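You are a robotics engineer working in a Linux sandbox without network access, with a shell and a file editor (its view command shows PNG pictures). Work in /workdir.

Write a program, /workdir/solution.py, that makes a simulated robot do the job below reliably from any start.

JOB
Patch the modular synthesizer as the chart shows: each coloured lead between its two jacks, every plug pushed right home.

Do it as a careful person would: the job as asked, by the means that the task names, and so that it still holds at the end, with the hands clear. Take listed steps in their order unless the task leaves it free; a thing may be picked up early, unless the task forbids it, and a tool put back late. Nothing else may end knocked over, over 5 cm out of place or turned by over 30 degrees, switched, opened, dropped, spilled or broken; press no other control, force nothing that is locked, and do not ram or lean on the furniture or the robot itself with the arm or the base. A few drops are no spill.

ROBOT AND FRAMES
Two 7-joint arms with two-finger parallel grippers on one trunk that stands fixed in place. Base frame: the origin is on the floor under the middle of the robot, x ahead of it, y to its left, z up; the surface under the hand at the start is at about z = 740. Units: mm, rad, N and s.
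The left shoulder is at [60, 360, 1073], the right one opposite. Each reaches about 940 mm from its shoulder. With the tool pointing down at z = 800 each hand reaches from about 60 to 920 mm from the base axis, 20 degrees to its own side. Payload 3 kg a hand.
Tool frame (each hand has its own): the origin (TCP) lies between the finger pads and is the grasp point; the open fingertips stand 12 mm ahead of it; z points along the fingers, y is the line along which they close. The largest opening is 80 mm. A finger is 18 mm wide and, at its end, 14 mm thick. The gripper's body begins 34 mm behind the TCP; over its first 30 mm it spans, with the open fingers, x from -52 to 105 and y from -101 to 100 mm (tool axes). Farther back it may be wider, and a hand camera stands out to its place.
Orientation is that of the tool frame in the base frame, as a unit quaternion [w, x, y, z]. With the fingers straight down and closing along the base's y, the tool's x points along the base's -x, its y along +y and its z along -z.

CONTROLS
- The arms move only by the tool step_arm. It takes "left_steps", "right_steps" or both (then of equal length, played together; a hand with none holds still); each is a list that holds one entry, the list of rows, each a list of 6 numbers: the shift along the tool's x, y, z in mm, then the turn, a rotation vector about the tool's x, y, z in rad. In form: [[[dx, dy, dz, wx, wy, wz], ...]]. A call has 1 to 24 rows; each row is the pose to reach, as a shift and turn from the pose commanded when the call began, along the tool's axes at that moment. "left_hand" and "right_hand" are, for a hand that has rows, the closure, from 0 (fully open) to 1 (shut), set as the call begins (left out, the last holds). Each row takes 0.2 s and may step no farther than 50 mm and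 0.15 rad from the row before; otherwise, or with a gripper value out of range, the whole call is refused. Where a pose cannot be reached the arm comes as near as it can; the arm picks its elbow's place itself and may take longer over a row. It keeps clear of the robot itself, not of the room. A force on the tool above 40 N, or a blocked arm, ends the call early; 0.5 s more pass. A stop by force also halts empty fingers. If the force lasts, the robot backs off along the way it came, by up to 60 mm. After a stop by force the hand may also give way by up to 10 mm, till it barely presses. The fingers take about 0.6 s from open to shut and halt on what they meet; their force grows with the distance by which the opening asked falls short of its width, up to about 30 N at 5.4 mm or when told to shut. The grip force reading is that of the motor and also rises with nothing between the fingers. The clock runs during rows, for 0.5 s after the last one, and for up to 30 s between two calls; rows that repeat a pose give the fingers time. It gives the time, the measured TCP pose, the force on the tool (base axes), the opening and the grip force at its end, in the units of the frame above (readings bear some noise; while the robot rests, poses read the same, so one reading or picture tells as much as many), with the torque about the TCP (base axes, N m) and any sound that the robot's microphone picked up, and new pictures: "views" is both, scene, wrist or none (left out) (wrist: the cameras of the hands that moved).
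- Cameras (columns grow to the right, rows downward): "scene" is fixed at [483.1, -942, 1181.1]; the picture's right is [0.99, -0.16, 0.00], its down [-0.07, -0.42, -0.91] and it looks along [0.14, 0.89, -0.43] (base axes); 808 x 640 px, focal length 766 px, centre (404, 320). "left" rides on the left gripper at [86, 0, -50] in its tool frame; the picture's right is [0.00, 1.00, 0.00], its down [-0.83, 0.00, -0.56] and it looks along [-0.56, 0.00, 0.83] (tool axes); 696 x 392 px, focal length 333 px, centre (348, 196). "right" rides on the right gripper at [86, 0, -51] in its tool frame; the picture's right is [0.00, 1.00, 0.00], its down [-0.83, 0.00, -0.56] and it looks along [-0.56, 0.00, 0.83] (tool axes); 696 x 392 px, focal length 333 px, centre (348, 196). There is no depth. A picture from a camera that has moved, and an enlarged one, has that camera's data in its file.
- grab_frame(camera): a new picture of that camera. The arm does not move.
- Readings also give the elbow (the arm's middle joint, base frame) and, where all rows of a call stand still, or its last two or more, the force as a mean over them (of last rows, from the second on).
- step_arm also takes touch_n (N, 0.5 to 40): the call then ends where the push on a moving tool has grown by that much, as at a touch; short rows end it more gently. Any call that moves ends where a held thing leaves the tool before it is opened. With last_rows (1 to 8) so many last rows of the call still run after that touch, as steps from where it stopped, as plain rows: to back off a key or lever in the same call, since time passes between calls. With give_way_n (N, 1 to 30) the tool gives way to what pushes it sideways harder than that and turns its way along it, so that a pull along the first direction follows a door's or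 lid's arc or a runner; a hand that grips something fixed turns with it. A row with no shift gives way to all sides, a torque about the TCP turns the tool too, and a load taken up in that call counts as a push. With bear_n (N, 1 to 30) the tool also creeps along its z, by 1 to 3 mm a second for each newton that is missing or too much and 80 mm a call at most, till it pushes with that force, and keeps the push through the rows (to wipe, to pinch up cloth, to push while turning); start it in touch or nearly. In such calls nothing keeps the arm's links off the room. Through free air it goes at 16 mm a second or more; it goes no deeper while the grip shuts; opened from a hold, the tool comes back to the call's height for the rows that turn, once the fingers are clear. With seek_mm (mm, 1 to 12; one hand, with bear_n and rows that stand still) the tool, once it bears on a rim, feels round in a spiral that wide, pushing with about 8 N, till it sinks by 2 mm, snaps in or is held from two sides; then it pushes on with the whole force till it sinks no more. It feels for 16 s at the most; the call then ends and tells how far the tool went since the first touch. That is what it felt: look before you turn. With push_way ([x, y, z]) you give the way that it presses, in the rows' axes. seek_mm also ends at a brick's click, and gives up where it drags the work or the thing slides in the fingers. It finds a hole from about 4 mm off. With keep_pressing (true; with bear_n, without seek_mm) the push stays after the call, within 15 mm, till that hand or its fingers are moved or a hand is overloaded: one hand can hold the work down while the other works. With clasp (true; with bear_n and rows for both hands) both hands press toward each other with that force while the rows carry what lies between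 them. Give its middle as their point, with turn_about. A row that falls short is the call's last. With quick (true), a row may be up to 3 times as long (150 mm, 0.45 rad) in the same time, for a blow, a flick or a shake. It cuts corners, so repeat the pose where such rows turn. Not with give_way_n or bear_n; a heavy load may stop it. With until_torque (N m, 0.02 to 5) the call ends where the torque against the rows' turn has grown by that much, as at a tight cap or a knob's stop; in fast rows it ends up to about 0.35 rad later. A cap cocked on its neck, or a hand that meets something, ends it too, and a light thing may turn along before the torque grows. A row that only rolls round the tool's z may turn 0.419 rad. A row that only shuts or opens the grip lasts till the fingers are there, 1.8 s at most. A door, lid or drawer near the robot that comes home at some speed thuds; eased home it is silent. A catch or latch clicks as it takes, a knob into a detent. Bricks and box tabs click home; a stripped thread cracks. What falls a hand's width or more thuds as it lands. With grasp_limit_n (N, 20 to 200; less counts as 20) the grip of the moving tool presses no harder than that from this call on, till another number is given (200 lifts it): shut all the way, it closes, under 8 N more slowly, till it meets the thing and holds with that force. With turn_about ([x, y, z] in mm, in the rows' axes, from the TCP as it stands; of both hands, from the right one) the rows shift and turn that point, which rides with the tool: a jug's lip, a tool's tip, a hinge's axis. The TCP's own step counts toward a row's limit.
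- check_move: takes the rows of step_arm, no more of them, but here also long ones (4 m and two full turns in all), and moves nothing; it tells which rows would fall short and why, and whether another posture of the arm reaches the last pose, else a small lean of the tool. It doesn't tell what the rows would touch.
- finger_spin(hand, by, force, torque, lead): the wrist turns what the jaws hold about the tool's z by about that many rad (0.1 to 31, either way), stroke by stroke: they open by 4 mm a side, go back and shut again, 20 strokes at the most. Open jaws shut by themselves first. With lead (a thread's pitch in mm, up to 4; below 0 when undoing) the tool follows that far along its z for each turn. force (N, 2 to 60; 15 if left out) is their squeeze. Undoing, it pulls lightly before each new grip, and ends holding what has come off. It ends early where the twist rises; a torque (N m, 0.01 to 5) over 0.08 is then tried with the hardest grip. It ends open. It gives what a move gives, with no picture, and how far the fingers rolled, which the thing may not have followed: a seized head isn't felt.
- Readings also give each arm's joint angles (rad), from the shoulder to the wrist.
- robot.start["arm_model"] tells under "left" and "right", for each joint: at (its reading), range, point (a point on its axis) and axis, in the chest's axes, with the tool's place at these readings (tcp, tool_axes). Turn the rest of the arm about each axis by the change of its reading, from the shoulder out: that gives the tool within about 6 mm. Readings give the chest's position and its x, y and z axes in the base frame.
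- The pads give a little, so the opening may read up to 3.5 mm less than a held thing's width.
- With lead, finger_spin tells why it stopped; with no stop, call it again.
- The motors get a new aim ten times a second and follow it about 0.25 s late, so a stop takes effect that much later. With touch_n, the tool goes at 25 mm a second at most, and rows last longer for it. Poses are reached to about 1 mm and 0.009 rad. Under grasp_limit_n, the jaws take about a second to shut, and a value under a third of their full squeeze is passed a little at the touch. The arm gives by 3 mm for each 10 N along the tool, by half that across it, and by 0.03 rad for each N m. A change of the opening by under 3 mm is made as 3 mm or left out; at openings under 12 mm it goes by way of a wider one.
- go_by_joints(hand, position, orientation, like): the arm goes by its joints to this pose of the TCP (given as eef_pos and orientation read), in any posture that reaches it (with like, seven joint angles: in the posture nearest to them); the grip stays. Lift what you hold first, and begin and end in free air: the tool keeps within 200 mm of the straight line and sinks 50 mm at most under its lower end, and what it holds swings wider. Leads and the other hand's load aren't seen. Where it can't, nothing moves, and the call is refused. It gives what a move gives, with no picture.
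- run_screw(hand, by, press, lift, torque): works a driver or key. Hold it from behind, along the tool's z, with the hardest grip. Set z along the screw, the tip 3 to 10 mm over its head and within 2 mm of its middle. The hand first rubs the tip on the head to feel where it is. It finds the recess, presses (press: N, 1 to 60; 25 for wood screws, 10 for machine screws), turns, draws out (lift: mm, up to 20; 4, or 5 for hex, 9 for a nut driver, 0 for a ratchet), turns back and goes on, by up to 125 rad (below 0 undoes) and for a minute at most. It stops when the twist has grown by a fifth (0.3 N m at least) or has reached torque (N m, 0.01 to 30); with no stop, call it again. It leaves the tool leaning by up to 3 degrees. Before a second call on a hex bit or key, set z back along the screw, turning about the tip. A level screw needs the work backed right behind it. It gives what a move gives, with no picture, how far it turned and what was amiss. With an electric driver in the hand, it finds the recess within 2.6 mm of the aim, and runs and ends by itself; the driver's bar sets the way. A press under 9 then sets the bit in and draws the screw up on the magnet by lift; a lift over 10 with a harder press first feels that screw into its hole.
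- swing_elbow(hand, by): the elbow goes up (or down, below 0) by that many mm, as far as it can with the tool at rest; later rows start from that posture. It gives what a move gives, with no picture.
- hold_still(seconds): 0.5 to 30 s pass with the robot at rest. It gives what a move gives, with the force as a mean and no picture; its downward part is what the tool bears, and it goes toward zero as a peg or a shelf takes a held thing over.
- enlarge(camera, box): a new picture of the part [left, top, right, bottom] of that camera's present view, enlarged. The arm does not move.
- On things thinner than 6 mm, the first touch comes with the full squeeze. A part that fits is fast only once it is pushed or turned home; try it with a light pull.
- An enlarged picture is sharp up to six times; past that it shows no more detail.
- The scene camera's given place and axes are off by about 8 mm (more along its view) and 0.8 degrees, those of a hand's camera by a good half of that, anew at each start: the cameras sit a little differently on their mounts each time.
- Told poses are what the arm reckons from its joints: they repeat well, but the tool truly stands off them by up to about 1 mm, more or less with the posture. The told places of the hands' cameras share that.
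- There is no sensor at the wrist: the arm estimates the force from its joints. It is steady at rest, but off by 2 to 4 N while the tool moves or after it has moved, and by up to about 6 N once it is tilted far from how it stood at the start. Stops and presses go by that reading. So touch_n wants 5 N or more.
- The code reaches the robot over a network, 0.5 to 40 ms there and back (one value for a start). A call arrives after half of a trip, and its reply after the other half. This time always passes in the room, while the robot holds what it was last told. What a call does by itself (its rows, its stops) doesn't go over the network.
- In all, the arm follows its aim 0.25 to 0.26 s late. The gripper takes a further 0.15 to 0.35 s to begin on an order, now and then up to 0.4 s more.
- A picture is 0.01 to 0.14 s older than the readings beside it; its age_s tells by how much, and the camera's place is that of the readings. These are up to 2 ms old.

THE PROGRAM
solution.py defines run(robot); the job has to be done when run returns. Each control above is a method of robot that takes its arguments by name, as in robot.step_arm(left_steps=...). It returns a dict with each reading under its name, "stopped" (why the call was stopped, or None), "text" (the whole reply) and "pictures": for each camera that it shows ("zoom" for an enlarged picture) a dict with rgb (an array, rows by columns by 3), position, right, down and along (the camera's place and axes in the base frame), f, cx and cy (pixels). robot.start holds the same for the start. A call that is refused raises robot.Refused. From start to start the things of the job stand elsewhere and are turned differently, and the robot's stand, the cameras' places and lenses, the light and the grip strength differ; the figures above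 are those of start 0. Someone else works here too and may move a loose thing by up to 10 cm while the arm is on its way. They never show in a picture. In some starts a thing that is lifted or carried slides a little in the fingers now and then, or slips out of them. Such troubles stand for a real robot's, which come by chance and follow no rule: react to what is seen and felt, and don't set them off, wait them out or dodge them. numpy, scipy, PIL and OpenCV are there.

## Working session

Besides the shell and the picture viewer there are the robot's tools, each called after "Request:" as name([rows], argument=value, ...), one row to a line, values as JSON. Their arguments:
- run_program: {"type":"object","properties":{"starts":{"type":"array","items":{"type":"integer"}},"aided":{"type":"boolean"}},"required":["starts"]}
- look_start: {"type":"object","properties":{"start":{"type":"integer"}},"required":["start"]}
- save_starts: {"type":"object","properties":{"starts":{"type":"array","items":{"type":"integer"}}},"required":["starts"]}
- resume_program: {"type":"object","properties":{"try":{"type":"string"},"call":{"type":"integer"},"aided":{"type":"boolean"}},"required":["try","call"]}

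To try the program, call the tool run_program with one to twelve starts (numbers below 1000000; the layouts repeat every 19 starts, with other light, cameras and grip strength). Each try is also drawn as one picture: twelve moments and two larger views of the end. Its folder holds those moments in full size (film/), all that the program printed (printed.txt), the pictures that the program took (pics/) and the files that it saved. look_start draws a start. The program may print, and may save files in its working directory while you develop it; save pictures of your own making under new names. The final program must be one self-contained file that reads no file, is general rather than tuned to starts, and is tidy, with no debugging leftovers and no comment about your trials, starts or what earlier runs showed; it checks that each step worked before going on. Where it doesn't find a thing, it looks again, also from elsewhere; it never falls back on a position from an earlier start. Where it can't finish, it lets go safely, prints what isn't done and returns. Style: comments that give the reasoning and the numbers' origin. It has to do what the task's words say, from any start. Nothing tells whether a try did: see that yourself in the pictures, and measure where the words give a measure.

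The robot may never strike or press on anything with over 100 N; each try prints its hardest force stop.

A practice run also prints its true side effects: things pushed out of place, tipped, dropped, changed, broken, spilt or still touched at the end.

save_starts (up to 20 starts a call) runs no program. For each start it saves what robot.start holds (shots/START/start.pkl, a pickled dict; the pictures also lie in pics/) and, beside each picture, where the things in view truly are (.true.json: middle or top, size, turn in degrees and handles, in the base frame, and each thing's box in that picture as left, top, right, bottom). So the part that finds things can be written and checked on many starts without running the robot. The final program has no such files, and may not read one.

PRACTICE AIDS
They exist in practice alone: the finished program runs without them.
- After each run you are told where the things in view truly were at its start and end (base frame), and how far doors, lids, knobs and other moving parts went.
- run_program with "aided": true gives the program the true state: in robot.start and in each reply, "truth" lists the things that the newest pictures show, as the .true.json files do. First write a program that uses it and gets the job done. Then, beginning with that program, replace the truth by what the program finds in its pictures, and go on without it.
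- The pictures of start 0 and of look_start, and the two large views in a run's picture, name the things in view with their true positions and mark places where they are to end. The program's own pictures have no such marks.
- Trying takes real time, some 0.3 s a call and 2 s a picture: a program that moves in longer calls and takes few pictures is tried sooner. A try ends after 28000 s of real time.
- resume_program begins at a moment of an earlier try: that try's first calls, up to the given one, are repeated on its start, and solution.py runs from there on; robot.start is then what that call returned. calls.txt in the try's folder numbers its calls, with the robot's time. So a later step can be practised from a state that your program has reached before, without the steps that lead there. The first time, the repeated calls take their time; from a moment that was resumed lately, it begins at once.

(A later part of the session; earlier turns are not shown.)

Request:
run_program(starts=[9,19,21,25,29,33,1,4,7,8,11,13])

```text
start 9: the program ran to its end; ended at 1289 s after 743 calls; force stops 0; side effects: none; picture: runs/020_start9/film.png
truly, at the start (base frame, mm): blue patch lead middle [581.0, 396.0, 745.0]; blue plug middle [501.0, 457.0, 746.0], turned 64.0 degrees; blue plug middle [485.0, 423.0, 746.0], turned 64.0 degrees; yellow patch lead middle [676.0, 452.0, 743.0]; yellow plug middle [576.0, 443.0, 746.0], turned 106.0 degrees; yellow plug middle [587.0, 406.0, 746.0], turned 106.0 degrees; purple patch lead middle [650.0, 283.0, 743.0]; purple plug middle [561.0, 292.0, 746.0], turned 77.0 degrees; purple plug middle [552.0, 255.0, 746.0], turned 77.0 degrees; green patch lead middle [599.0, -162.0, 743.0]; green plug middle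 [500.0, -145.0, 746.0], turned 91.0 degrees; green plug middle [501.0, -183.0, 746.0], turned 91.0 degrees; orange patch lead middle [604.0, -280.0, 743.0]; orange plug middle [510.0, -245.0, 746.0], turned 80.0 degrees; orange plug middle [503.0, -283.0, 746.0], turned 80.0 degrees; red patch lead middle [614.0, -349.0, 743.0]
truly, at the end (base frame, mm): blue patch lead middle [595.0, -94.0, 816.0]; blue plug middle [643.0, -134.0, 803.0], turned -87.0 degrees; blue plug middle [647.0, -66.0, 803.0], turned 82.0 degrees; yellow patch lead middle [661.0, 198.0, 842.0]; yellow plug middle [703.0, 237.0, 803.0], turned -32.0 degrees; yellow plug middle [698.0, 169.0, 803.0], turned -168.0 degrees; purple patch lead middle [649.0, 21.0, 817.0]; purple plug middle [654.0, 35.0, 803.0], turned -9.0 degrees; purple plug middle [649.0, -32.0, 803.0], turned -114.0 degrees; green patch lead middle [629.0, 148.0, 808.0]; green plug middle [658.0, 103.0, 803.0], turned 156.0 degrees; green plug middle [665.0, 205.0, 803.0], turned -96.0 degrees; orange patch lead middle [657.0, -16.0, 822.0]; orange plug middle [692.0, 67.0, 803.0], turned -93.0 degrees; orange plug middle [681.0, -103.0, 804.0], turned -166.0 degrees; red patch lead middle [679.0, 56.0, 823.0]
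truly, parts that move: amplifier gain knob turns from 0 (shut) to 270 (open) degrees: 135 at the start, 135 to 135 on the way, 135 at the end; sequencer tempo knob turns from 0 (shut) to 270 (open) degrees: 135 at the start, 135 to 135 on the way, 135 at the end; modulator rate knob turns from 0 (shut) to 270 (open) degrees: 135 at the start, 135 to 135 on the way, 135 at the end; envelope decay knob turns from 0 (shut) to 270 (open) degrees: 135 at the start, 135 to 135 on the way, 135 at the end; oscillator tune knob turns from 0 (shut) to 270 (open) degrees: 135 at the start, 135 to 135 on the way, 135 at the end
All leads are patched.
seated 12

start 19: the program ran to its end; ended at 1868 s after 1042 calls; force stops 3, the hardest at 45 N; side effects: none; picture: runs/020_start19/film.png
truly, at the start (base frame, mm): blue patch lead middle [555.0, 276.0, 743.0]; blue plug middle [475.0, 323.0, 746.0], turned 56.0 degrees; blue plug middle [453.0, 292.0, 746.0], turned 56.0 degrees; yellow patch lead middle [615.0, 226.0, 743.0]; yellow plug middle [517.0, 248.0, 746.0], turned 88.0 degrees; yellow plug middle [516.0, 210.0, 746.0], turned 88.0 degrees; purple patch lead middle [606.0, 121.0, 743.0]; purple plug middle [515.0, 163.0, 746.0], turned 76.0 degrees; purple plug middle [506.0, 126.0, 746.0], turned 76.0 degrees; green patch lead middle [605.0, -245.0, 743.0]; green plug middle [536.0, -174.0, 746.0], turned 81.0 degrees; green plug middle [530.0, -212.0, 746.0], turned 81.0 degrees; orange patch lead middle [600.0, -383.0, 743.0]; orange plug middle [510.0, -340.0, 746.0], turned 75.0 degrees; orange plug middle [500.0, -376.0, 746.0], turned 75.0 degrees; red patch lead middle [693.0, -442.0, 743.0]
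truly, at the end (base frame, mm): blue patch lead middle [562.0, -189.0, 809.0]; blue plug middle [603.0, -206.0, 803.0], turned -78.0 degrees; blue plug middle [591.0, -139.0, 803.0], turned 38.0 degrees; yellow patch lead middle [575.0, 167.0, 828.0]; yellow plug middle [584.0, 102.0, 803.0], turned -65.0 degrees; yellow plug middle [571.0, 168.0, 803.0], turned -34.0 degrees; purple patch lead middle [589.0, -91.0, 852.0]; purple plug middle [585.0, -106.0, 803.0], turned 179.0 degrees; purple plug middle [573.0, -38.0, 803.0], turned 168.0 degrees; green patch lead middle [571.0, 75.0, 823.0]; green plug middle [560.0, 28.0, 803.0], turned -151.0 degrees; green plug middle [542.0, 129.0, 803.0], turned -51.0 degrees; orange patch lead middle [620.0, -87.0, 829.0]; orange plug middle [602.0, 1.0, 803.0], turned -46.0 degrees; orange plug middle [633.0, -166.0, 804.0], turned -174.0 degrees; red patch lead middle [569.0, -30.0, 828.0]
Trying anew, as stopped in row 1 (left hand): the force on the tool passed its limit at 40 N (the readings are from after the stop); the commanded pose is now the measured one.
Trying anew, as the yellow plug does not sit right in the left hand.
Trying anew, as the left hand fell short of its goal.
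Trying anew, as the fingers find no room beside the purple lead.
Trying anew, as the fingers find no room beside the purple lead.
Trying anew, as the purple lead is not where it was.
Trying anew, as the purple lead is not where it was.
All leads are patched.
seated 12

start 21: the program ran to its end; ended at 1806 s after 1005 calls; force stops 1, the hardest at 40 N; side effects: none; picture: runs/020_start21/film.png
truly, at the start (base frame, mm): blue patch lead middle [572.0, 361.0, 743.0]; blue plug middle [506.0, 437.0, 746.0], turned 52.0 degrees; blue plug middle [482.0, 407.0, 746.0], turned 52.0 degrees; yellow patch lead middle [686.0, 349.0, 743.0]; yellow plug middle [594.0, 390.0, 746.0], turned 77.0 degrees; yellow plug middle [586.0, 352.0, 746.0], turned 77.0 degrees; purple patch lead middle [642.0, 119.0, 743.0]; purple plug middle [563.0, 180.0, 746.0], turned 63.0 degrees; purple plug middle [546.0, 146.0, 746.0], turned 63.0 degrees; green patch lead middle [591.0, -169.0, 743.0]; green plug middle [491.0, -170.0, 746.0], turned 101.0 degrees; green plug middle [498.0, -207.0, 746.0], turned 101.0 degrees; orange patch lead middle [595.0, -280.0, 743.0]; orange plug middle [500.0, -311.0, 746.0], turned 119.0 degrees; orange plug middle [518.0, -344.0, 746.0], turned 119.0 degrees; red patch lead middle [752.0, -446.0, 743.0]
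truly, at the end (base frame, mm): blue patch lead middle [693.0, -139.0, 823.0]; blue plug middle [678.0, -124.0, 803.0], turned -85.0 degrees; blue plug middle [677.0, -193.0, 803.0], turned -110.0 degrees; yellow patch lead middle [694.0, 124.0, 821.0]; yellow plug middle [719.0, 181.0, 803.0], turned -61.0 degrees; yellow plug middle [718.0, 113.0, 803.0], turned -104.0 degrees; purple patch lead middle [662.0, -74.0, 812.0]; purple plug middle [679.0, -91.0, 803.0], turned 7.0 degrees; purple plug middle [680.0, -22.0, 803.0], turned -32.0 degrees; green patch lead middle [651.0, 96.0, 808.0]; green plug middle [681.0, 46.0, 803.0], turned 134.0 degrees; green plug middle [682.0, 147.0, 803.0], turned -75.0 degrees; orange patch lead middle [623.0, -4.0, 823.0]; orange plug middle [716.0, 11.0, 803.0], turned -95.0 degrees; orange plug middle [605.0, 46.0, 749.0], turned 45.0 degrees; red patch lead middle [690.0, -13.0, 842.0]
truly, parts that move: amplifier gain knob turns from 0 (shut) to 270 (open) degrees: 135 at the start, 135 to 135 on the way, 135 at the end; sequencer tempo knob turns from 0 (shut) to 270 (open) degrees: 135 at the start, 135 to 135 on the way, 135 at the end; envelope decay knob turns from 0 (shut) to 270 (open) degrees: 135 at the start, 135 to 135 on the way, 135 at the end; oscillator tune knob turns from 0 (shut) to 270 (open) degrees: 135 at the start, 135 to 135 on the way, 135 at the end; filter peak knob turns from 0 (shut) to 270 (open) degrees: 135 at the start, 135 to 135 on the way, 135 at the end; modulator rate knob turns from 0 (shut) to 270 (open) degrees: 135 at the start, 135 to 135 on the way, 135 at the end
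Trying anew, as stopped in row 2 (left hand): the held thing left the tool; the commanded pose is now the measured one.
Trying anew, as the green lead is too close to the case.
Trying anew, as the purple plug did not go into its jack.
Trying anew, as the orange lead is too close to the case.
Trying anew, as the orange lead is too close to the case.
seated 11

start 25: the program ran to its end; ended at 1735 s after 967 calls; force stops 1, the hardest at 40 N; side effects: none; picture: runs/020_start25/film.png
truly, at the start (base frame, mm): blue patch lead middle [623.0, 324.0, 743.0]; blue plug middle [522.0, 322.0, 746.0], turned 102.0 degrees; blue plug middle [530.0, 285.0, 746.0], turned 102.0 degrees; yellow patch lead middle [598.0, 226.0, 743.0]; yellow plug middle [499.0, 238.0, 746.0], turned 94.0 degrees; yellow plug middle [502.0, 200.0, 746.0], turned 94.0 degrees; purple patch lead middle [749.0, 239.0, 743.0]; purple plug middle [665.0, 293.0, 746.0], turned 68.0 degrees; purple plug middle [651.0, 258.0, 746.0], turned 68.0 degrees; green patch lead middle [596.0, -227.0, 743.0]; green plug middle [496.0, -220.0, 746.0], turned 122.0 degrees; green plug middle [516.0, -252.0, 746.0], turned 122.0 degrees; orange patch lead middle [820.0, -338.0, 743.0]; orange plug middle [722.0, -317.0, 746.0], turned 89.0 degrees; orange plug middle [722.0, -355.0, 746.0], turned 89.0 degrees; red patch lead middle [660.0, -419.0, 743.0]
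truly, at the end (base frame, mm): blue patch lead middle [672.0, -147.0, 819.0]; blue plug middle [649.0, -123.0, 803.0], turned -87.0 degrees; blue plug middle [640.0, -190.0, 803.0], turned -126.0 degrees; yellow patch lead middle [670.0, 153.0, 833.0]; yellow plug middle [715.0, 109.0, 803.0], turned 131.0 degrees; yellow plug middle [724.0, 176.0, 803.0], turned -99.0 degrees; purple patch lead middle [620.0, -55.0, 810.0]; purple plug middle [653.0, -89.0, 803.0], turned -92.0 degrees; purple plug middle [662.0, -22.0, 803.0], turned 78.0 degrees; green patch lead middle [628.0, 76.0, 806.0]; green plug middle [684.0, 147.0, 803.0], turned -72.0 degrees; green plug middle [671.0, 46.0, 803.0], turned 22.0 degrees; orange patch lead middle [661.0, -81.0, 844.0]; orange plug middle [680.0, -161.0, 803.0], turned -77.0 degrees; orange plug middle [702.0, 7.0, 803.0], turned 86.0 degrees; red patch lead middle [645.0, -7.0, 825.0]
truly, parts that move: amplifier gain knob turns from 0 (shut) to 270 (open) degrees: 135 at the start, 135 to 135 on the way, 135 at the end; filter peak knob turns from 0 (shut) to 270 (open) degrees: 135 at the start, 135 to 135 on the way, 135 at the end; modulator rate knob turns from 0 (shut) to 270 (open) degrees: 135 at the start, 135 to 135 on the way, 135 at the end; sequencer tempo knob turns from 0 (shut) to 270 (open) degrees: 135 at the start, 135 to 135 on the way, 135 at the end; envelope decay knob turns from 0 (shut) to 270 (open) degrees: 135 at the start, 135 to 135 on the way, 135 at the end; oscillator tune knob turns from 0 (shut) to 270 (open) degrees: 135 at the start, 135 to 135 on the way, 135 at the end
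Trying anew, as stopped in row 1 (right hand): the force on the tool passed its limit at 40 N (the readings are from after the stop); the commanded pose is now the measured one.
Trying anew, as the orange plug did not go into its jack.
All leads are patched.
seated 12

start 29: the program ran to its end; ended at 1412 s after 808 calls; force stops 0; side effects: none; picture: runs/020_start29/film.png
truly, at the start (base frame, mm): blue patch lead middle [749.0, 421.0, 743.0]; blue plug middle [662.0, 471.0, 746.0], turned 71.0 degrees; blue plug middle [649.0, 436.0, 746.0], turned 71.0 degrees; yellow patch lead middle [613.0, 263.0, 743.0]; yellow plug middle [513.0, 254.0, 746.0], turned 106.0 degrees; yellow plug middle [524.0, 218.0, 746.0], turned 106.0 degrees; purple patch lead middle [825.0, 283.0, 743.0]; purple plug middle [725.0, 284.0, 746.0], turned 100.0 degrees; purple plug middle [731.0, 247.0, 746.0], turned 100.0 degrees; green patch lead middle [639.0, -207.0, 743.0]; green plug middle [541.0, -229.0, 746.0], turned 113.0 degrees; green plug middle [556.0, -263.0, 746.0], turned 113.0 degrees; orange patch lead middle [867.0, -380.0, 743.0]; orange plug middle [779.0, -334.0, 746.0], turned 73.0 degrees; orange plug middle [768.0, -370.0, 746.0], turned 73.0 degrees; red patch lead middle [770.0, -418.0, 743.0]
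truly, at the end (base frame, mm): blue patch lead middle [711.0, -132.0, 817.0]; blue plug middle [728.0, -120.0, 803.0], turned -25.0 degrees; blue plug middle [724.0, -188.0, 803.0], turned -126.0 degrees; yellow patch lead middle [735.0, 153.0, 830.0]; yellow plug middle [781.0, 114.0, 803.0], turned 120.0 degrees; yellow plug middle [786.0, 182.0, 803.0], turned -88.0 degrees; purple patch lead middle [728.0, -67.0, 819.0]; purple plug middle [735.0, -19.0, 803.0], turned 66.0 degrees; purple plug middle [731.0, -87.0, 803.0], turned -50.0 degrees; green patch lead middle [699.0, 99.0, 814.0]; green plug middle [740.0, 49.0, 803.0], turned 108.0 degrees; green plug middle [747.0, 151.0, 803.0], turned -60.0 degrees; orange patch lead middle [730.0, -68.0, 816.0]; orange plug middle [762.0, -157.0, 803.0], turned 160.0 degrees; orange plug middle [774.0, 13.0, 803.0], turned -82.0 degrees; red patch lead middle [722.0, 3.0, 815.0]
truly, parts that move: envelope decay knob turns from 0 (shut) to 270 (open) degrees: 135 at the start, 135 to 135 on the way, 135 at the end; amplifier gain knob turns from 0 (shut) to 270 (open) degrees: 135 at the start, 135 to 135 on the way, 135 at the end; filter peak knob turns from 0 (shut) to 270 (open) degrees: 135 at the start, 135 to 135 on the way, 135 at the end; modulator rate knob turns from 0 (shut) to 270 (open) degrees: 135 at the start, 135 to 135 on the way, 135 at the end; oscillator tune knob turns from 0 (shut) to 270 (open) degrees: 135 at the start, 135 to 135 on the way, 135 at the end
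All leads are patched.
seated 12

start 33: the program ran to its end; ended at 1482 s after 846 calls; force stops 0; side effects: none; picture: runs/020_start33/film.png
truly, at the start (base frame, mm): blue patch lead middle [633.0, 240.0, 743.0]; blue plug middle [538.0, 272.0, 746.0], turned 82.0 degrees; blue plug middle [532.0, 235.0, 746.0], turned 82.0 degrees; yellow patch lead middle [794.0, 275.0, 743.0]; yellow plug middle [696.0, 297.0, 746.0], turned 88.0 degrees; yellow plug middle [695.0, 260.0, 746.0], turned 87.0 degrees; purple patch lead middle [603.0, 188.0, 743.0]; purple plug middle [503.0, 197.0, 746.0], turned 96.0 degrees; purple plug middle [507.0, 160.0, 746.0], turned 96.0 degrees; green patch lead middle [584.0, -312.0, 744.0]; green plug middle [508.0, -247.0, 746.0], turned 62.0 degrees; green plug middle [488.0, -280.0, 746.0], turned 60.0 degrees; orange patch lead middle [573.0, -353.0, 745.0]; orange plug middle [478.0, -387.0, 746.0], turned 120.0 degrees; orange plug middle [498.0, -417.0, 746.0], turned 119.0 degrees; red patch lead middle [806.0, -470.0, 743.0]
truly, at the end (base frame, mm): blue patch lead middle [675.0, -191.0, 819.0]; blue plug middle [686.0, -186.0, 803.0], turned -88.0 degrees; blue plug middle [685.0, -253.0, 803.0], turned -146.0 degrees; yellow patch lead middle [682.0, 83.0, 820.0]; yellow plug middle [727.0, 52.0, 803.0], turned -87.0 degrees; yellow plug middle [728.0, 120.0, 803.0], turned 28.0 degrees; purple patch lead middle [717.0, -110.0, 823.0]; purple plug middle [688.0, -83.0, 803.0], turned -81.0 degrees; purple plug middle [687.0, -152.0, 803.0], turned -110.0 degrees; green patch lead middle [686.0, 9.0, 816.0]; green plug middle [692.0, 86.0, 803.0], turned -65.0 degrees; green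 plug middle [690.0, -15.0, 803.0], turned -140.0 degrees; orange patch lead middle [735.0, -131.0, 824.0]; orange plug middle [725.0, -50.0, 803.0], turned -104.0 degrees; orange plug middle [722.0, -220.0, 803.0], turned -83.0 degrees; red patch lead middle [673.0, -69.0, 821.0]
truly, parts that move: modulator rate knob turns from 0 (shut) to 270 (open) degrees: 135 at the start, 135 to 135 on the way, 135 at the end; envelope decay knob turns from 0 (shut) to 270 (open) degrees: 135 at the start, 135 to 135 on the way, 135 at the end; filter peak knob turns from 0 (shut) to 270 (open) degrees: 135 at the start, 135 to 135 on the way, 135 at the end; amplifier gain knob turns from 0 (shut) to 270 (open) degrees: 135 at the start, 135 to 135 on the way, 135 at the end; sequencer tempo knob turns from 0 (shut) to 270 (open) degrees: 135 at the start, 135 to 135 on the way, 135 at the end; oscillator tune knob turns from 0 (shut) to 270 (open) degrees: 135 at the start, 135 to 135 on the way, 135 at the end
Trying anew, as the fingers find no room beside the orange lead.
Trying anew, as the orange lead is not where it was.
Trying anew, as the orange lead is not where it was.
Trying anew, as the fingers find no room beside the orange lead.
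All leads are patched.
seated 12

start 1: the program ran to its end; ended at 1198 s after 699 calls; force stops 0; side effects: none; picture: runs/020_start1/film.png
truly, at the start (base frame, mm): blue patch lead middle [611.0, 434.0, 743.0]; blue plug middle [524.0, 484.0, 746.0], turned 71.0 degrees; blue plug middle [511.0, 448.0, 746.0], turned 71.0 degrees; yellow patch lead middle [519.0, 409.0, 745.0]; yellow plug middle [420.0, 386.0, 746.0], turned 120.0 degrees; yellow plug middle [439.0, 353.0, 746.0], turned 120.0 degrees; purple patch lead middle [773.0, 281.0, 743.0]; purple plug middle [693.0, 332.0, 746.0], turned 58.0 degrees; purple plug middle [673.0, 300.0, 746.0], turned 58.0 degrees; green patch lead middle [525.0, -234.0, 743.0]; green plug middle [451.0, -167.0, 746.0], turned 59.0 degrees; green plug middle [432.0, -199.0, 746.0], turned 59.0 degrees; orange patch lead middle [759.0, -291.0, 743.0]; orange plug middle [662.0, -267.0, 746.0], turned 87.0 degrees; orange plug middle [660.0, -305.0, 746.0], turned 87.0 degrees; red patch lead middle [727.0, -409.0, 743.0]
truly, at the end (base frame, mm): blue patch lead middle [576.0, -119.0, 806.0]; blue plug middle [610.0, -148.0, 803.0], turned -77.0 degrees; blue plug middle [603.0, -80.0, 803.0], turned 66.0 degrees; yellow patch lead middle [629.0, 208.0, 826.0]; yellow plug middle [608.0, 228.0, 803.0], turned -64.0 degrees; yellow plug middle [615.0, 160.0, 803.0], turned -73.0 degrees; purple patch lead middle [564.0, -1.0, 810.0]; purple plug middle [593.0, 21.0, 803.0], turned 105.0 degrees; purple plug middle [600.0, -47.0, 803.0], turned -84.0 degrees; green patch lead middle [594.0, 118.0, 820.0]; green plug middle [576.0, 190.0, 803.0], turned -57.0 degrees; green plug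 middle [586.0, 89.0, 803.0], turned -82.0 degrees; orange patch lead middle [600.0, -28.0, 842.0]; orange plug middle [643.0, -111.0, 803.0], turned 95.0 degrees; orange plug middle [626.0, 59.0, 803.0], turned -80.0 degrees; red patch lead middle [603.0, 33.0, 826.0]
All leads are patched.
seated 12

start 4: the program ran to its end; ended at 1908 s after 1145 calls; force stops 1, the hardest at 40 N; side effects: none; picture: runs/020_start4/film.png
truly, at the start (base frame, mm): blue patch lead middle [720.0, 395.0, 744.0]; blue plug middle [642.0, 453.0, 746.0], turned 68.0 degrees; blue plug middle [617.0, 416.0, 746.0], turned 70.0 degrees; yellow patch lead middle [789.0, 379.0, 743.0]; yellow plug middle [691.0, 359.0, 746.0], turned 108.0 degrees; yellow plug middle [705.0, 326.0, 746.0], turned 113.0 degrees; purple patch lead middle [557.0, 128.0, 743.0]; purple plug middle [485.0, 198.0, 746.0], turned 57.0 degrees; purple plug middle [464.0, 166.0, 746.0], turned 57.0 degrees; green patch lead middle [730.0, -260.0, 744.0]; green plug middle [633.0, -266.0, 746.0], turned 106.0 degrees; green plug middle [635.0, -296.0, 746.0], turned 102.0 degrees; orange patch lead middle [635.0, -257.0, 743.0]; orange plug middle [543.0, -236.0, 746.0], turned 94.0 degrees; orange plug middle [532.0, -271.0, 746.0], turned 90.0 degrees; red patch lead middle [579.0, -332.0, 743.0]
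truly, at the end (base frame, mm): blue patch lead middle [805.0, -86.0, 819.0]; blue plug middle [837.0, -45.0, 803.0], turned 8.0 degrees; blue plug middle [770.0, -33.0, 803.0], turned 131.0 degrees; yellow patch lead middle [558.0, 71.0, 807.0]; yellow plug middle [568.0, -55.0, 759.0], turned -115.0 degrees; yellow plug middle [547.0, 137.0, 746.0], turned -87.0 degrees; purple patch lead middle [693.0, -40.0, 807.0]; purple plug middle [670.0, -15.0, 803.0], turned 24.0 degrees; purple plug middle [737.0, -27.0, 803.0], turned -26.0 degrees; green patch lead middle [562.0, 33.0, 823.0]; green plug middle [503.0, 16.0, 803.0], turned 12.0 degrees; green plug middle [603.0, -3.0, 803.0], turned -13.0 degrees; orange patch lead middle [728.0, 32.0, 823.0]; orange plug middle [643.0, 27.0, 803.0], turned 5.0 degrees; orange plug middle [810.0, -3.0, 803.0], turned -42.0 degrees; red patch lead middle [655.0, -26.0, 825.0]
Trying anew, as stopped in row 1 (left hand): the force on the tool passed its limit at 40 N (the readings are from after the stop); the commanded pose is now the measured one.
Trying anew, as the yellow plug is no longer in the hand.
Trying anew, as the purple plug could not be gripped in its jack.
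Trying anew, as the purple plug could not be gripped in its jack.
Trying anew, as the purple plug could not be gripped in its jack.
Trying anew, as the purple plug could not be gripped in its jack.
Trying anew, as the purple plug could not be gripped in its jack.
Trying anew, as the purple plug could not be gripped in its jack.
Trying anew, as the purple plug could not be gripped in its jack.
Trying anew, as the purple plug could not be gripped in its jack.
Trying anew, as the purple plug could not be gripped in its jack.
Trying anew, as the purple plug could not be gripped in its jack.
seated 1

start 7: the program ran to its end; ended at 1441 s after 832 calls; force stops 0; side effects: none; picture: runs/020_start7/film.png
truly, at the start (base frame, mm): blue patch lead middle [705.0, 454.0, 743.0]; blue plug middle [607.0, 479.0, 746.0], turned 86.0 degrees; blue plug middle [605.0, 442.0, 746.0], turned 86.0 degrees; yellow patch lead middle [567.0, 364.0, 743.0]; yellow plug middle [483.0, 419.0, 746.0], turned 67.0 degrees; yellow plug middle [469.0, 384.0, 746.0], turned 67.0 degrees; purple patch lead middle [656.0, 278.0, 743.0]; purple plug middle [568.0, 326.0, 746.0], turned 72.0 degrees; purple plug middle [556.0, 290.0, 746.0], turned 72.0 degrees; green patch lead middle [586.0, -122.0, 743.0]; green plug middle [487.0, -137.0, 746.0], turned 109.0 degrees; green plug middle [500.0, -173.0, 746.0], turned 109.0 degrees; orange patch lead middle [568.0, -339.0, 743.0]; orange plug middle [489.0, -277.0, 746.0], turned 62.0 degrees; orange plug middle [472.0, -311.0, 746.0], turned 62.0 degrees; red patch lead middle [755.0, -336.0, 743.0]
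truly, at the end (base frame, mm): blue patch lead middle [586.0, -127.0, 810.0]; blue plug middle [623.0, -153.0, 803.0], turned -87.0 degrees; blue plug middle [622.0, -85.0, 803.0], turned 81.0 degrees; yellow patch lead middle [642.0, 170.0, 813.0]; yellow plug middle [654.0, 154.0, 803.0], turned 75.0 degrees; yellow plug middle [653.0, 222.0, 803.0], turned 95.0 degrees; purple patch lead middle [598.0, -7.0, 808.0]; purple plug middle [620.0, 17.0, 803.0], turned -35.0 degrees; purple plug middle [622.0, -50.0, 804.0], turned -104.0 degrees; green patch lead middle [585.0, 111.0, 833.0]; green plug middle [618.0, 188.0, 803.0], turned -74.0 degrees; green plug middle [619.0, 85.0, 803.0], turned -174.0 degrees; orange patch lead middle [634.0, -30.0, 823.0]; orange plug middle [656.0, 52.0, 803.0], turned 2.0 degrees; orange plug middle [659.0, -118.0, 803.0], turned -125.0 degrees; red patch lead middle [603.0, 30.0, 826.0]
Trying anew, as the fingers find no room beside the yellow lead.
All leads are patched.
seated 12

start 8: the program ran to its end; ended at 1141 s after 674 calls; force stops 0; side effects: none; picture: runs/020_start8/film.png
truly, at the start (base frame, mm): blue patch lead middle [596.0, 284.0, 743.0]; blue plug middle [506.0, 328.0, 746.0], turned 74.0 degrees; blue plug middle [495.0, 292.0, 746.0], turned 74.0 degrees; yellow patch lead middle [808.0, 259.0, 743.0]; yellow plug middle [719.0, 305.0, 746.0], turned 73.0 degrees; yellow plug middle [708.0, 269.0, 746.0], turned 73.0 degrees; purple patch lead middle [665.0, 242.0, 744.0]; purple plug middle [562.0, 249.0, 746.0], turned 110.0 degrees; purple plug middle [575.0, 213.0, 746.0], turned 110.0 degrees; green patch lead middle [591.0, -365.0, 743.0]; green plug middle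 [517.0, -300.0, 746.0], turned 60.0 degrees; green plug middle [498.0, -333.0, 746.0], turned 60.0 degrees; orange patch lead middle [754.0, -354.0, 743.0]; orange plug middle [659.0, -384.0, 746.0], turned 118.0 degrees; orange plug middle [677.0, -418.0, 746.0], turned 118.0 degrees; red patch lead middle [807.0, -548.0, 743.0]
truly, at the end (base frame, mm): blue patch lead middle [607.0, -182.0, 822.0]; blue plug middle [610.0, -177.0, 803.0], turned -78.0 degrees; blue plug middle [611.0, -245.0, 803.0], turned -104.0 degrees; yellow patch lead middle [597.0, 88.0, 818.0]; yellow plug middle [640.0, 61.0, 803.0], turned -83.0 degrees; yellow plug middle [639.0, 130.0, 803.0], turned 68.0 degrees; purple patch lead middle [654.0, -97.0, 846.0]; purple plug middle [609.0, -143.0, 803.0], turned -88.0 degrees; purple plug middle [607.0, -75.0, 803.0], turned 162.0 degrees; green patch lead middle [570.0, 40.0, 803.0]; green plug middle [606.0, -7.0, 803.0], turned 89.0 degrees; green plug middle [604.0, 95.0, 803.0], turned -80.0 degrees; orange patch lead middle [663.0, -124.0, 823.0]; orange plug middle [643.0, -40.0, 803.0], turned -80.0 degrees; orange plug middle [646.0, -211.0, 803.0], turned -128.0 degrees; red patch lead middle [594.0, -59.0, 820.0]
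All leads are patched.
seated 12

start 11: the program ran to its end; ended at 1483 s after 784 calls; force stops 2, the hardest at 40 N; side effects: wj blue lead a on the floor; wj blue lead b on the floor; wj purple lead a on the floor; wj purple lead b on the floor; wj green lead a on the floor; wj green lead b on the floor; picture: runs/020_start11/film.png
truly, at the start (base frame, mm): blue patch lead middle [670.0, 377.0, 743.0]; blue plug middle [570.0, 378.0, 746.0], turned 100.0 degrees; blue plug middle [576.0, 341.0, 746.0], turned 100.0 degrees; yellow patch lead middle [622.0, 244.0, 746.0]; yellow plug middle [526.0, 258.0, 746.0], turned 88.0 degrees; yellow plug middle [525.0, 220.0, 746.0], turned 88.0 degrees; purple patch lead middle [713.0, 273.0, 743.0]; purple plug middle [620.0, 238.0, 746.0], turned 121.0 degrees; purple plug middle [640.0, 205.0, 746.0], turned 121.0 degrees; green patch lead middle [665.0, -265.0, 743.0]; green plug middle [565.0, -269.0, 746.0], turned 103.0 degrees; green plug middle [574.0, -306.0, 746.0], turned 103.0 degrees; orange patch lead middle [660.0, -329.0, 743.0]; orange plug middle [562.0, -350.0, 746.0], turned 113.0 degrees; orange plug middle [577.0, -385.0, 746.0], turned 113.0 degrees; red patch lead middle [579.0, -404.0, 743.0]
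truly, at the end (base frame, mm): yellow patch lead middle [684.0, 177.0, 802.0]; yellow plug middle [615.0, 251.0, 748.0], turned -92.0 degrees; yellow plug middle [770.0, 166.0, 803.0], turned 11.0 degrees; orange patch lead middle [658.0, -329.0, 743.0]; orange plug middle [562.0, -350.0, 746.0], turned 113.0 degrees; orange plug middle [571.0, -378.0, 746.0], turned 109.0 degrees
truly, parts that move: amplifier gain knob turns from 0 (shut) to 270 (open) degrees: 135 at the start, 135 to 135 on the way, 135 at the end; sequencer tempo knob turns from 0 (shut) to 270 (open) degrees: 135 at the start, 135 to 135 on the way, 135 at the end; envelope decay knob turns from 0 (shut) to 270 (open) degrees: 135 at the start, 135 to 135 on the way, 135 at the end; modulator rate knob turns from 0 (shut) to 270 (open) degrees: 135 at the start, 135 to 135 on the way, 135 at the end; oscillator tune knob turns from 0 (shut) to 270 (open) degrees: 135 at the start, 135 to 135 on the way, 135 at the end; filter peak knob turns from 0 (shut) to 270 (open) degrees: 135 at the start, 135 to 135 on the way, 135 at the end
Trying anew, as stopped in row 2 (left hand): the force on the tool passed its limit at 40 N (the readings are from after the stop); the commanded pose is now the measured one.
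Trying anew, as stopped in row 9 (right hand): the force on the tool passed its limit at 40 N (the readings are from after the stop); the commanded pose is now the measured one.
Trying anew, as the right hand fell short of its goal.
Trying anew, as the right hand fell short of its goal.
Trying anew, as stopped in row 4 (left hand): the arm was blocked (forearm on something outside); the commanded pose is now the measured one.
Trying anew, as the left hand fell short of its goal.
Trying anew, as the red lead is not where it was.
Trying anew, as the red plug does not sit right in the left hand.
Trying anew, as stopped in row 18 (left hand): the arm was blocked (forearm on something outside); the commanded pose is now the measured one.
Trying anew, as the red lead lies nowhere that a hand can take it.
Trying anew, as the red lead lies nowhere that a hand can take it.
Trying anew, as the red lead lies nowhere that a hand can take it.
Trying anew, as the red lead lies nowhere that a hand can take it.
seated 1

start 13: the program ran to its end; ended at 1328 s after 761 calls; force stops 2, the hardest at 40 N; side effects: none; picture: runs/020_start13/film.png
truly, at the start (base frame, mm): blue patch lead middle [647.0, 487.0, 743.0]; blue plug middle [547.0, 480.0, 746.0], turned 105.0 degrees; blue plug middle [556.0, 443.0, 746.0], turned 105.0 degrees; yellow patch lead middle [603.0, 399.0, 743.0]; yellow plug middle [503.0, 403.0, 746.0], turned 98.0 degrees; yellow plug middle [508.0, 366.0, 746.0], turned 98.0 degrees; purple patch lead middle [556.0, 274.0, 743.0]; purple plug middle [466.0, 231.0, 746.0], turned 126.0 degrees; purple plug middle [489.0, 200.0, 746.0], turned 126.0 degrees; green patch lead middle [579.0, -189.0, 743.0]; green plug middle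 [522.0, -129.0, 746.0], turned 112.0 degrees; green plug middle [537.0, -164.0, 746.0], turned 112.0 degrees; orange patch lead middle [602.0, -316.0, 743.0]; orange plug middle [521.0, -258.0, 746.0], turned 65.0 degrees; orange plug middle [505.0, -292.0, 746.0], turned 65.0 degrees; red patch lead middle [630.0, -397.0, 743.0]
truly, at the end (base frame, mm): blue patch lead middle [580.0, -121.0, 804.0]; blue plug middle [610.0, -151.0, 803.0], turned -93.0 degrees; blue plug middle [611.0, -83.0, 803.0], turned 54.0 degrees; yellow patch lead middle [607.0, 169.0, 816.0]; yellow plug middle [651.0, 154.0, 803.0], turned -80.0 degrees; yellow plug middle [652.0, 222.0, 803.0], turned 14.0 degrees; purple patch lead middle [589.0, -14.0, 808.0]; purple plug middle [613.0, 18.0, 803.0], turned -52.0 degrees; purple plug middle [612.0, -49.0, 803.0], turned -96.0 degrees; green patch lead middle [570.0, 146.0, 821.0]; green plug middle [616.0, 189.0, 803.0], turned -46.0 degrees; green plug middle [614.0, 87.0, 803.0], turned 30.0 degrees; orange patch lead middle [652.0, -40.0, 825.0]; orange plug middle [647.0, -118.0, 804.0], turned 125.0 degrees; orange plug middle [649.0, 52.0, 803.0], turned 100.0 degrees; red patch lead middle [641.0, 42.0, 826.0]
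truly, parts that move: filter peak knob turns from 0 (shut) to 270 (open) degrees: 135 at the start, 135 to 135 on the way, 135 at the end; modulator rate knob turns from 0 (shut) to 270 (open) degrees: 135 at the start, 135 to 135 on the way, 135 at the end; envelope decay knob turns from 0 (shut) to 270 (open) degrees: 135 at the start, 135 to 135 on the way, 135 at the end; amplifier gain knob turns from 0 (shut) to 270 (open) degrees: 135 at the start, 135 to 135 on the way, 135 at the end
Trying anew, as stopped in row 1 (right hand): the force on the tool passed its limit at 40 N (the readings are from after the stop); the commanded pose is now the measured one.
Trying anew, as stopped in row 1 (right hand): the force on the tool passed its limit at 40 N (the readings are from after the stop); the commanded pose is now the measured one.
All leads are patched.
seated 12
```

```bash
cd /workdir; python3 dev/sum.py 020_start4 020_start11 020_start19 020_start21 | cut -c1-200
```

```text
#### 020_start4
r3 c125 blue a- j15 L 606 421 745 159 0 plug  !! l:F40 N (readings are from after stop)
r6 c248 red a- j5 R 472 -363 745 -173 0 plug  [in F 4.31] {pressed False} {home ['heard: snap']}
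r7 c321 red a5 j10 L 491 9 745 -144 0 plug  {refused} [in F 4.0] ok
r12 c577 yellow a- j- L 706 330 745 -141 0 plug 
r13 c598 yellow a- j2 R 486 221 746 171 0 plug  [in F 3.86] {pressed False} {home ['heard: snap']}
r14 c678 yellow a2 j- -  !! yellow plug is no longer in hand (chk 5 m0.0 z0. s0.0) (chk 7 m0.0 z0. s0.0) (chk 1 m0.0 z0. s0.0) (chk 6 m0.0 z0. s0.0) (chk 8 m0.0 z0. s0.0) (chk 10 m0.0 z0. s0.0) (chk 7
r15 c755 purple a8 j- -  !! purple plug could not be gripped in its jack (chk 8 m0.21 z-1.1 s1.0) (chk 8 m0.11 z5.9 s1.0) (chk 8 m0.28 z6. s1.0) (chk 8 m0.21 z0.4 s1.0) (chk 8 m0.0 z0. s1.0) (chk 8 m0
r16 c794 purple a8 j- -  !! purple plug could not be gripped in its jack (chk 8 m0.07 z-3. s1.0) (chk 8 m0.14 z9.1 s1.0) (chk 8 m0.21 z6.7 s1.0) (chk 8 m0.21 z2.9 s1.0) (chk 8 m0.0 z0. s1.0) (chk 8 m0
r17 c833 purple a8 j- -  !! purple plug could not be gripped in its jack (chk 8 m0.2 z-0.7 s1.0) (chk 8 m0.2 z13.2 s1.0) (chk 8 m0.26 z5.5 s1.0) (chk 8 m0.16 z4.3 s1.0) (chk 8 m0.0 z0. s1.0) (chk 8 m0
r18 c872 purple a8 j- -  !! purple plug could not be gripped in its jack (chk 8 m0.22 z-0.8 s1.0) (chk 8 m0.16 z-5.3 s1.0) (chk 8 m0.33 z6.9 s1.0) (chk 8 m0.18 z6.7 s1.0) (chk 8 m0.0 z0. s1.0) (chk 8 
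r19 c911 purple a8 j- -  !! purple plug could not be gripped in its jack (chk 8 m0.05 z-1.1 s1.0) (chk 8 m0.18 z-4.6 s1.0) (chk 8 m0.28 z6.6 s1.0) (chk 8 m0.12 z2.3 s1.0) (chk 8 m0.0 z0. s1.0) (chk 8 
r20 c950 purple a8 j- -  !! purple plug could not be gripped in its jack (chk 8 m0.21 z-0.2 s1.0) (chk 8 m0.18 z14.6 s1.0) (chk 8 m0.29 z6.1 s1.0) (chk 8 m0.14 z4.9 s1.0) (chk 8 m0.0 z0. s1.0) (chk 8 
r21 c989 purple a8 j- -  !! purple plug could not be gripped in its jack (chk 8 m0.2 z-0.1 s1.0) (chk 8 m0.18 z-5.3 s1.0) (chk 8 m0.31 z6.2 s1.0) (chk 8 m0.14 z6.8 s1.0) (chk 8 m0.0 z0. s1.0) (chk 8 m
r22 c1028 purple a8 j- -  !! purple plug could not be gripped in its jack (chk 8 m0.05 z-0.8 s1.0) (chk 8 m0.18 z-5. s1.0) (chk 8 m0.29 z5.1 s1.0) (chk 8 m0.14 z6.1 s1.0) (chk 8 m0.0 z0. s1.0) (chk 8 
r23 c1067 purple a8 j- -  !! purple plug could not be gripped in its jack (chk 8 m0.16 z-0.9 s1.0) (chk 8 m0.2 z15.6 s1.0) (chk 8 m0.26 z4.1 s1.0) (chk 8 m0.11 z5.2 s1.0) (chk 8 m0.0 z0. s1.0) (chk 8 
r24 c1106 purple a8 j- -  !! purple plug could not be gripped in its jack (chk 8 m0.04 z-2.8 s1.0) (chk 8 m0.2 z16.2 s1.0) (chk 8 m0.26 z5.8 s1.0) (chk 8 m0.12 z5.5 s1.0) (chk 8 m0.0 z0. s1.0) (chk 8 
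END seated [8] real 3858 s
#### 020_start11
r1 c24 green a- j1 R 563 -308 746 -167 0 plug PIN !! l:F40 N (readings are from after stop)
r2 c61 green a- j6 L 526 64 746 118 0 plug PIN !! r:F40 N (readings are from after stop)
r3 c102 green a- j6 L 388 225 746 132 0 plug PIN !! right hand fell short of its goal
r4 c155 blue a- j15 L 564 338 746 -168 0 plug  !! right hand fell short of its goal
r5 c203 red a- j5 R 474 -368 746 -167 0 plug  !! l:blk-fore !! rec l:blk
r6 c254 purple a- j- L 771 301 742 102 0 cord  {refused} {refused} !! left hand fell short of its goal {refused} {refused} !! rec left hand fell short of its goal
r7 c295 red a- j10 L 639 365 746 76 0 plug  !! red lead is not where it was
r8 c320 red a- j10 L 589 334 746 175 0 plug  !! red plug does not sit right in left hand !! rec left hand fell short of its goal
r10 c423 yellow a2 j- L 674 303 746 91 0 plug 
r11 c446 yellow a2 j- L 692 348 746 86 0 plug 
r12 c465 yellow a2 j- L 725 357 746 75 0 plug 
r13 c484 yellow a2 j- L 661 333 746 95 0 plug 
r14 c503 yellow a2 j- -  [in F 5.92] ok
r15 c546 yellow a2 j- L 591 253 746 132 0 plug 
r16 c565 yellow a2 j- L 723 358 746 75 0 plug 
r17 c584 yellow a2 j- L 692 349 746 85 0 plug 
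r18 c603 yellow a2 j- L 635 312 747 102 0 plug 
r19 c622 yellow a2 j- -  !! l:blk-fore !! rec l:blk-fore
r21 c707 red a- j- -  !! red lead lies nowhere that a hand can take it
r22 c727 red a- j- -  !! red lead lies nowhere that a hand can take it
r23 c746 red a- j- -  !! red lead lies nowhere that a hand can take it
r24 c765 red a- j- -  !! red lead lies nowhere that a hand can take it
END seated [2] real 6045 s
#### 020_start19
r1 c25 purple a- j11 L 504 166 746 166 0 plug PIN !! l:F40 N (readings are from after stop)
r3 c109 purple a11 j- -  [in F 5.44] ok
r4 c151 purple a11 j- - 
r8 c339 blue a15 j12 R 425 -146 746 131 0 plug  {refused} [in F 3.84] ok
r9 c391 yellow a- j3 L 506 248 746 178 0 plug PIN !! yellow plug does not sit right in left hand
r11 c488 red a5 j- -  [in F 1.5] ok
r14 c629 orange a7 j13 R 435 -97 746 160 0 plug  {refused} [in F 4.9] ok
r15 c680 purple a- j8 R 368 -136 746 -95 0 plug  !! left hand fell short of its goal
r17 c776 yellow a3 j2 L 456 136 746 160 15 plug  {refused} [in F 0.84] ok
r18 c826 purple a- j- L 336 -26 742 122 0 cord  !! fingers find no room beside purple lead
r19 c846 purple a- j- L 339 9 742 -32 0 cord 
r20 c870 purple a- j- R 416 -96 742 21 0 cord  !! fingers find no room beside purple lead
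r21 c888 purple a- j- R 382 -97 742 25 0 cord  !! purple lead is not where it was
r22 c903 purple a- j- R 351 -107 742 6 0 cord  !! purple lead is not where it was
r24 c968 purple a11 j8 R 473 -97 746 139 30 plug  {refused} [in F 4.43] ok
END seated [1, 2, 3, 5, 6, 7, 8, 10, 11, 12, 13, 15] real 44
#### 020_start21
r2 c88 green a1 j- L 582 -6 745 -105 -68 plug  !! l:held thing left tool
r3 c108 green a1 j- L 595 -43 746 -103 -68 plug  !! green lead is too close to case
r4 c122 green a1 j- L 595 -42 746 -102 -68 plug 
r5 c141 green a1 j6 L 495 30 746 -145 0 plug  {refused} [in F 3.84] ok
r6 c193 purple a- j11 L 536 151 746 153 0 plug PIN [in F 3.61] [in F -15.81] [in F -15.71] [in F -15.81] !! purple plug did not go into its jack
r8 c322 purple a8 j- R 575 -143 746 -115 -55 plug 
r9 c342 purple a8 j11 R 480 -56 746 152 0 plug  {refused} [in F 4.93] ok
r14 c594 yellow a- j- L 565 311 743 -90 0 cord 
r17 c714 orange a- j- R 580 -314 743 -154 0 cord 
r19 c784 orange a7 j- -  [in F 1.69] ok
r20 c835 orange a7 j- - 
r22 c923 orange a7 j- -  [in F 2.93] ok
r23 c976 orange a7 j- L 603 47 746 156 20 plug  !! orange lead is too close to case
r24 c991 orange a7 j- L 604 47 746 157 20 plug  !! orange lead is too close to case
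END seated [1, 2, 3, 5, 6, 7, 8, 10, 11, 12, 15] real 4190 s
```

```bash
cd /workdir; python3 dev/sum.py 020_start9 020_start25 020_start29 020_start33 020_start1 020_start7 020_start8 020_start13 | cut -c1-200; cat dev/t6.py
```

```text
#### 020_start9
r4 c204 green a1 j6 L 468 174 745 -144 0 plug  {refused} [in F 3.14] ok
r11 c559 yellow a- j- L 578 444 746 -165 0 plug 
r13 c630 yellow a2 j3 R 496 210 745 154 0 plug  [in F 3.76] ok (chk 8 m0.54 z-0.6 s0.88) (chk 12 m0.63 z8.4 s1.0) (chk 8 m0.43 z4.9 s1.0) {home ['heard: snap']}
END seated [1, 2, 3, 5, 6, 7, 8, 10, 11, 12, 13, 15] real 30
#### 020_start25
r6 c310 purple a11 j- L 569 53 746 100 40 plug 
r8 c394 red a- j5 R 574 -346 745 150 0 plug  !! r:F40 N (readings are from after stop)
r12 c581 yellow a2 j- L 596 64 745 -119 -68 plug 
r15 c702 orange a7 j- -  [in F 3.14] ok
r16 c753 orange a7 j13 L 520 -99 745 -129 -15 plug  [in F 5.09] [in F -4.58] [in F -13.77] [in F -14.68] !! orange plug did not go into its jack
r17 c813 orange a7 j- -  (chk 15 m0.96 z-1.6 s1.0)
END seated [1, 2, 3, 5, 6, 7, 8, 10, 11, 12, 13, 15] real 44
#### 020_start29
r2 c89 green a1 j- L 646 -10 744 -105 -68 plug 
r9 c423 orange a7 j- -  [in T 0.28] ok
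r12 c569 yellow a2 j- -  [in T -0.57] ok (chk 13 m1.0 z-1.6 s1.0)
r14 c663 purple a- j- L 726 286 745 -169 -55 plug 
END seated [1, 2, 3, 5, 6, 7, 8, 10, 11, 12, 13, 15] real 32
#### 020_start33
r4 c173 green a1 j6 R 501 75 745 158 0 plug  [in F 0.92] {pressed False} {home ['heard: snap']} (chk 6 m0.84 z2.3 s1.0) {home ['heard: snap']}
r10 c514 yellow a3 j- L 627 189 745 100 0 plug 
r12 c580 orange a- j- R 493 -296 742 -98 0 cord  !! fingers find no room beside orange lead
r13 c598 orange a- j- R 490 -337 742 -110 0 cord PIN
r14 c632 orange a- j- R 527 -221 745 -4 0 plug  !! orange lead is not where it was
r15 c647 orange a- j- R 527 -221 742 -6 0 cord  !! orange lead is not where it was
r16 c665 orange a- j- R 567 -235 742 163 0 cord  !! fingers find no room beside orange lead
r17 c686 orange a- j- R 584 -206 742 -169 0 cord 
r19 c756 orange a7 j- L 583 49 746 116 40 plug 
END seated [1, 2, 3, 5, 6, 7, 8, 10, 11, 12, 13, 15] real 31
#### 020_start1
r4 c184 blue a15 j12 R 391 -122 745 163 0 plug  {refused} [in F 5.39] ok
r6 c293 red a5 j10 R 388 67 745 169 0 plug  {refused} [in F 3.89] ok
r7 c345 purple a- j- L 694 330 745 148 -40 plug 
END seated [1, 2, 3, 5, 6, 7, 8, 10, 11, 12, 13, 15] real 27
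#### 020_start7
r2 c90 green a1 j6 L 504 127 746 -126 -30 plug  {refused} [in F 4.04] ok
r4 c206 purple a11 j8 L 452 -70 746 -140 0 plug  {refused} [in F 5.12] ok
r9 c462 orange a- j- R 551 -324 742 -22 0 cord PIN
r12 c600 yellow a- j- L 525 441 742 -7 0 cord  !! fingers find no room beside yellow lead
r13 c621 yellow a- j- L 556 438 742 0 0 cord 
r15 c697 yellow a2 j3 L 457 240 746 140 0 plug  [in F 4.59] ok (chk 5 m1.0 z1.8 s1.0) (chk 2 m0.98 z3.2 s1.0) (chk 3 m0.85 z3.4 s1.0) (chk 1 m0.56 z2.2 s0.59) (chk 13 m1.0 z-1.8 s1.0) (chk 15 m1.0 z-2
END seated [1, 2, 3, 5, 6, 7, 8, 10, 11, 12, 13, 15] real 32
#### 020_start8
END seated [1, 2, 3, 5, 6, 7, 8, 10, 11, 12, 13, 15] real 28
#### 020_start13
r2 c89 green a1 j6 L 525 176 745 -163 -15 plug  {refused} [in F 4.06] ok
r4 c197 purple a11 j8 L 448 -79 745 -139 0 plug  {refused} [in T -0.59] ok
r6 c298 blue a15 j12 R 392 -110 745 161 0 plug  !! r:F40 N (readings are from after stop)
r7 c318 blue a15 j- R 406 -116 745 160 0 plug 
r13 c593 orange a- j- R 566 -318 742 6 0 cord  !! r:F40 N (readings are from after stop)
r14 c616 orange a- j- R 577 -348 742 -8 0 cord 
END seated [1, 2, 3, 5, 6, 7, 8, 10, 11, 12, 13, 15] real 30
import pickle,glob,sys,numpy as np
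for run in sys.argv[1:]:
    last=None;o=[]
    for i,f in enumerate(sorted(glob.glob(f'/workdir/runs/{run}/state*.pkl'))):
        p,y=pickle.load(open(f,'rb'))['panel']
        if last is None or np.linalg.norm(p-last[0])>3 or abs(y-last[1])>1:
            o.append(f'r{i+1}:({p[0]:.0f},{p[1]:.0f},{y:.0f})'); last=(p,y)
    print(run,*o)
```

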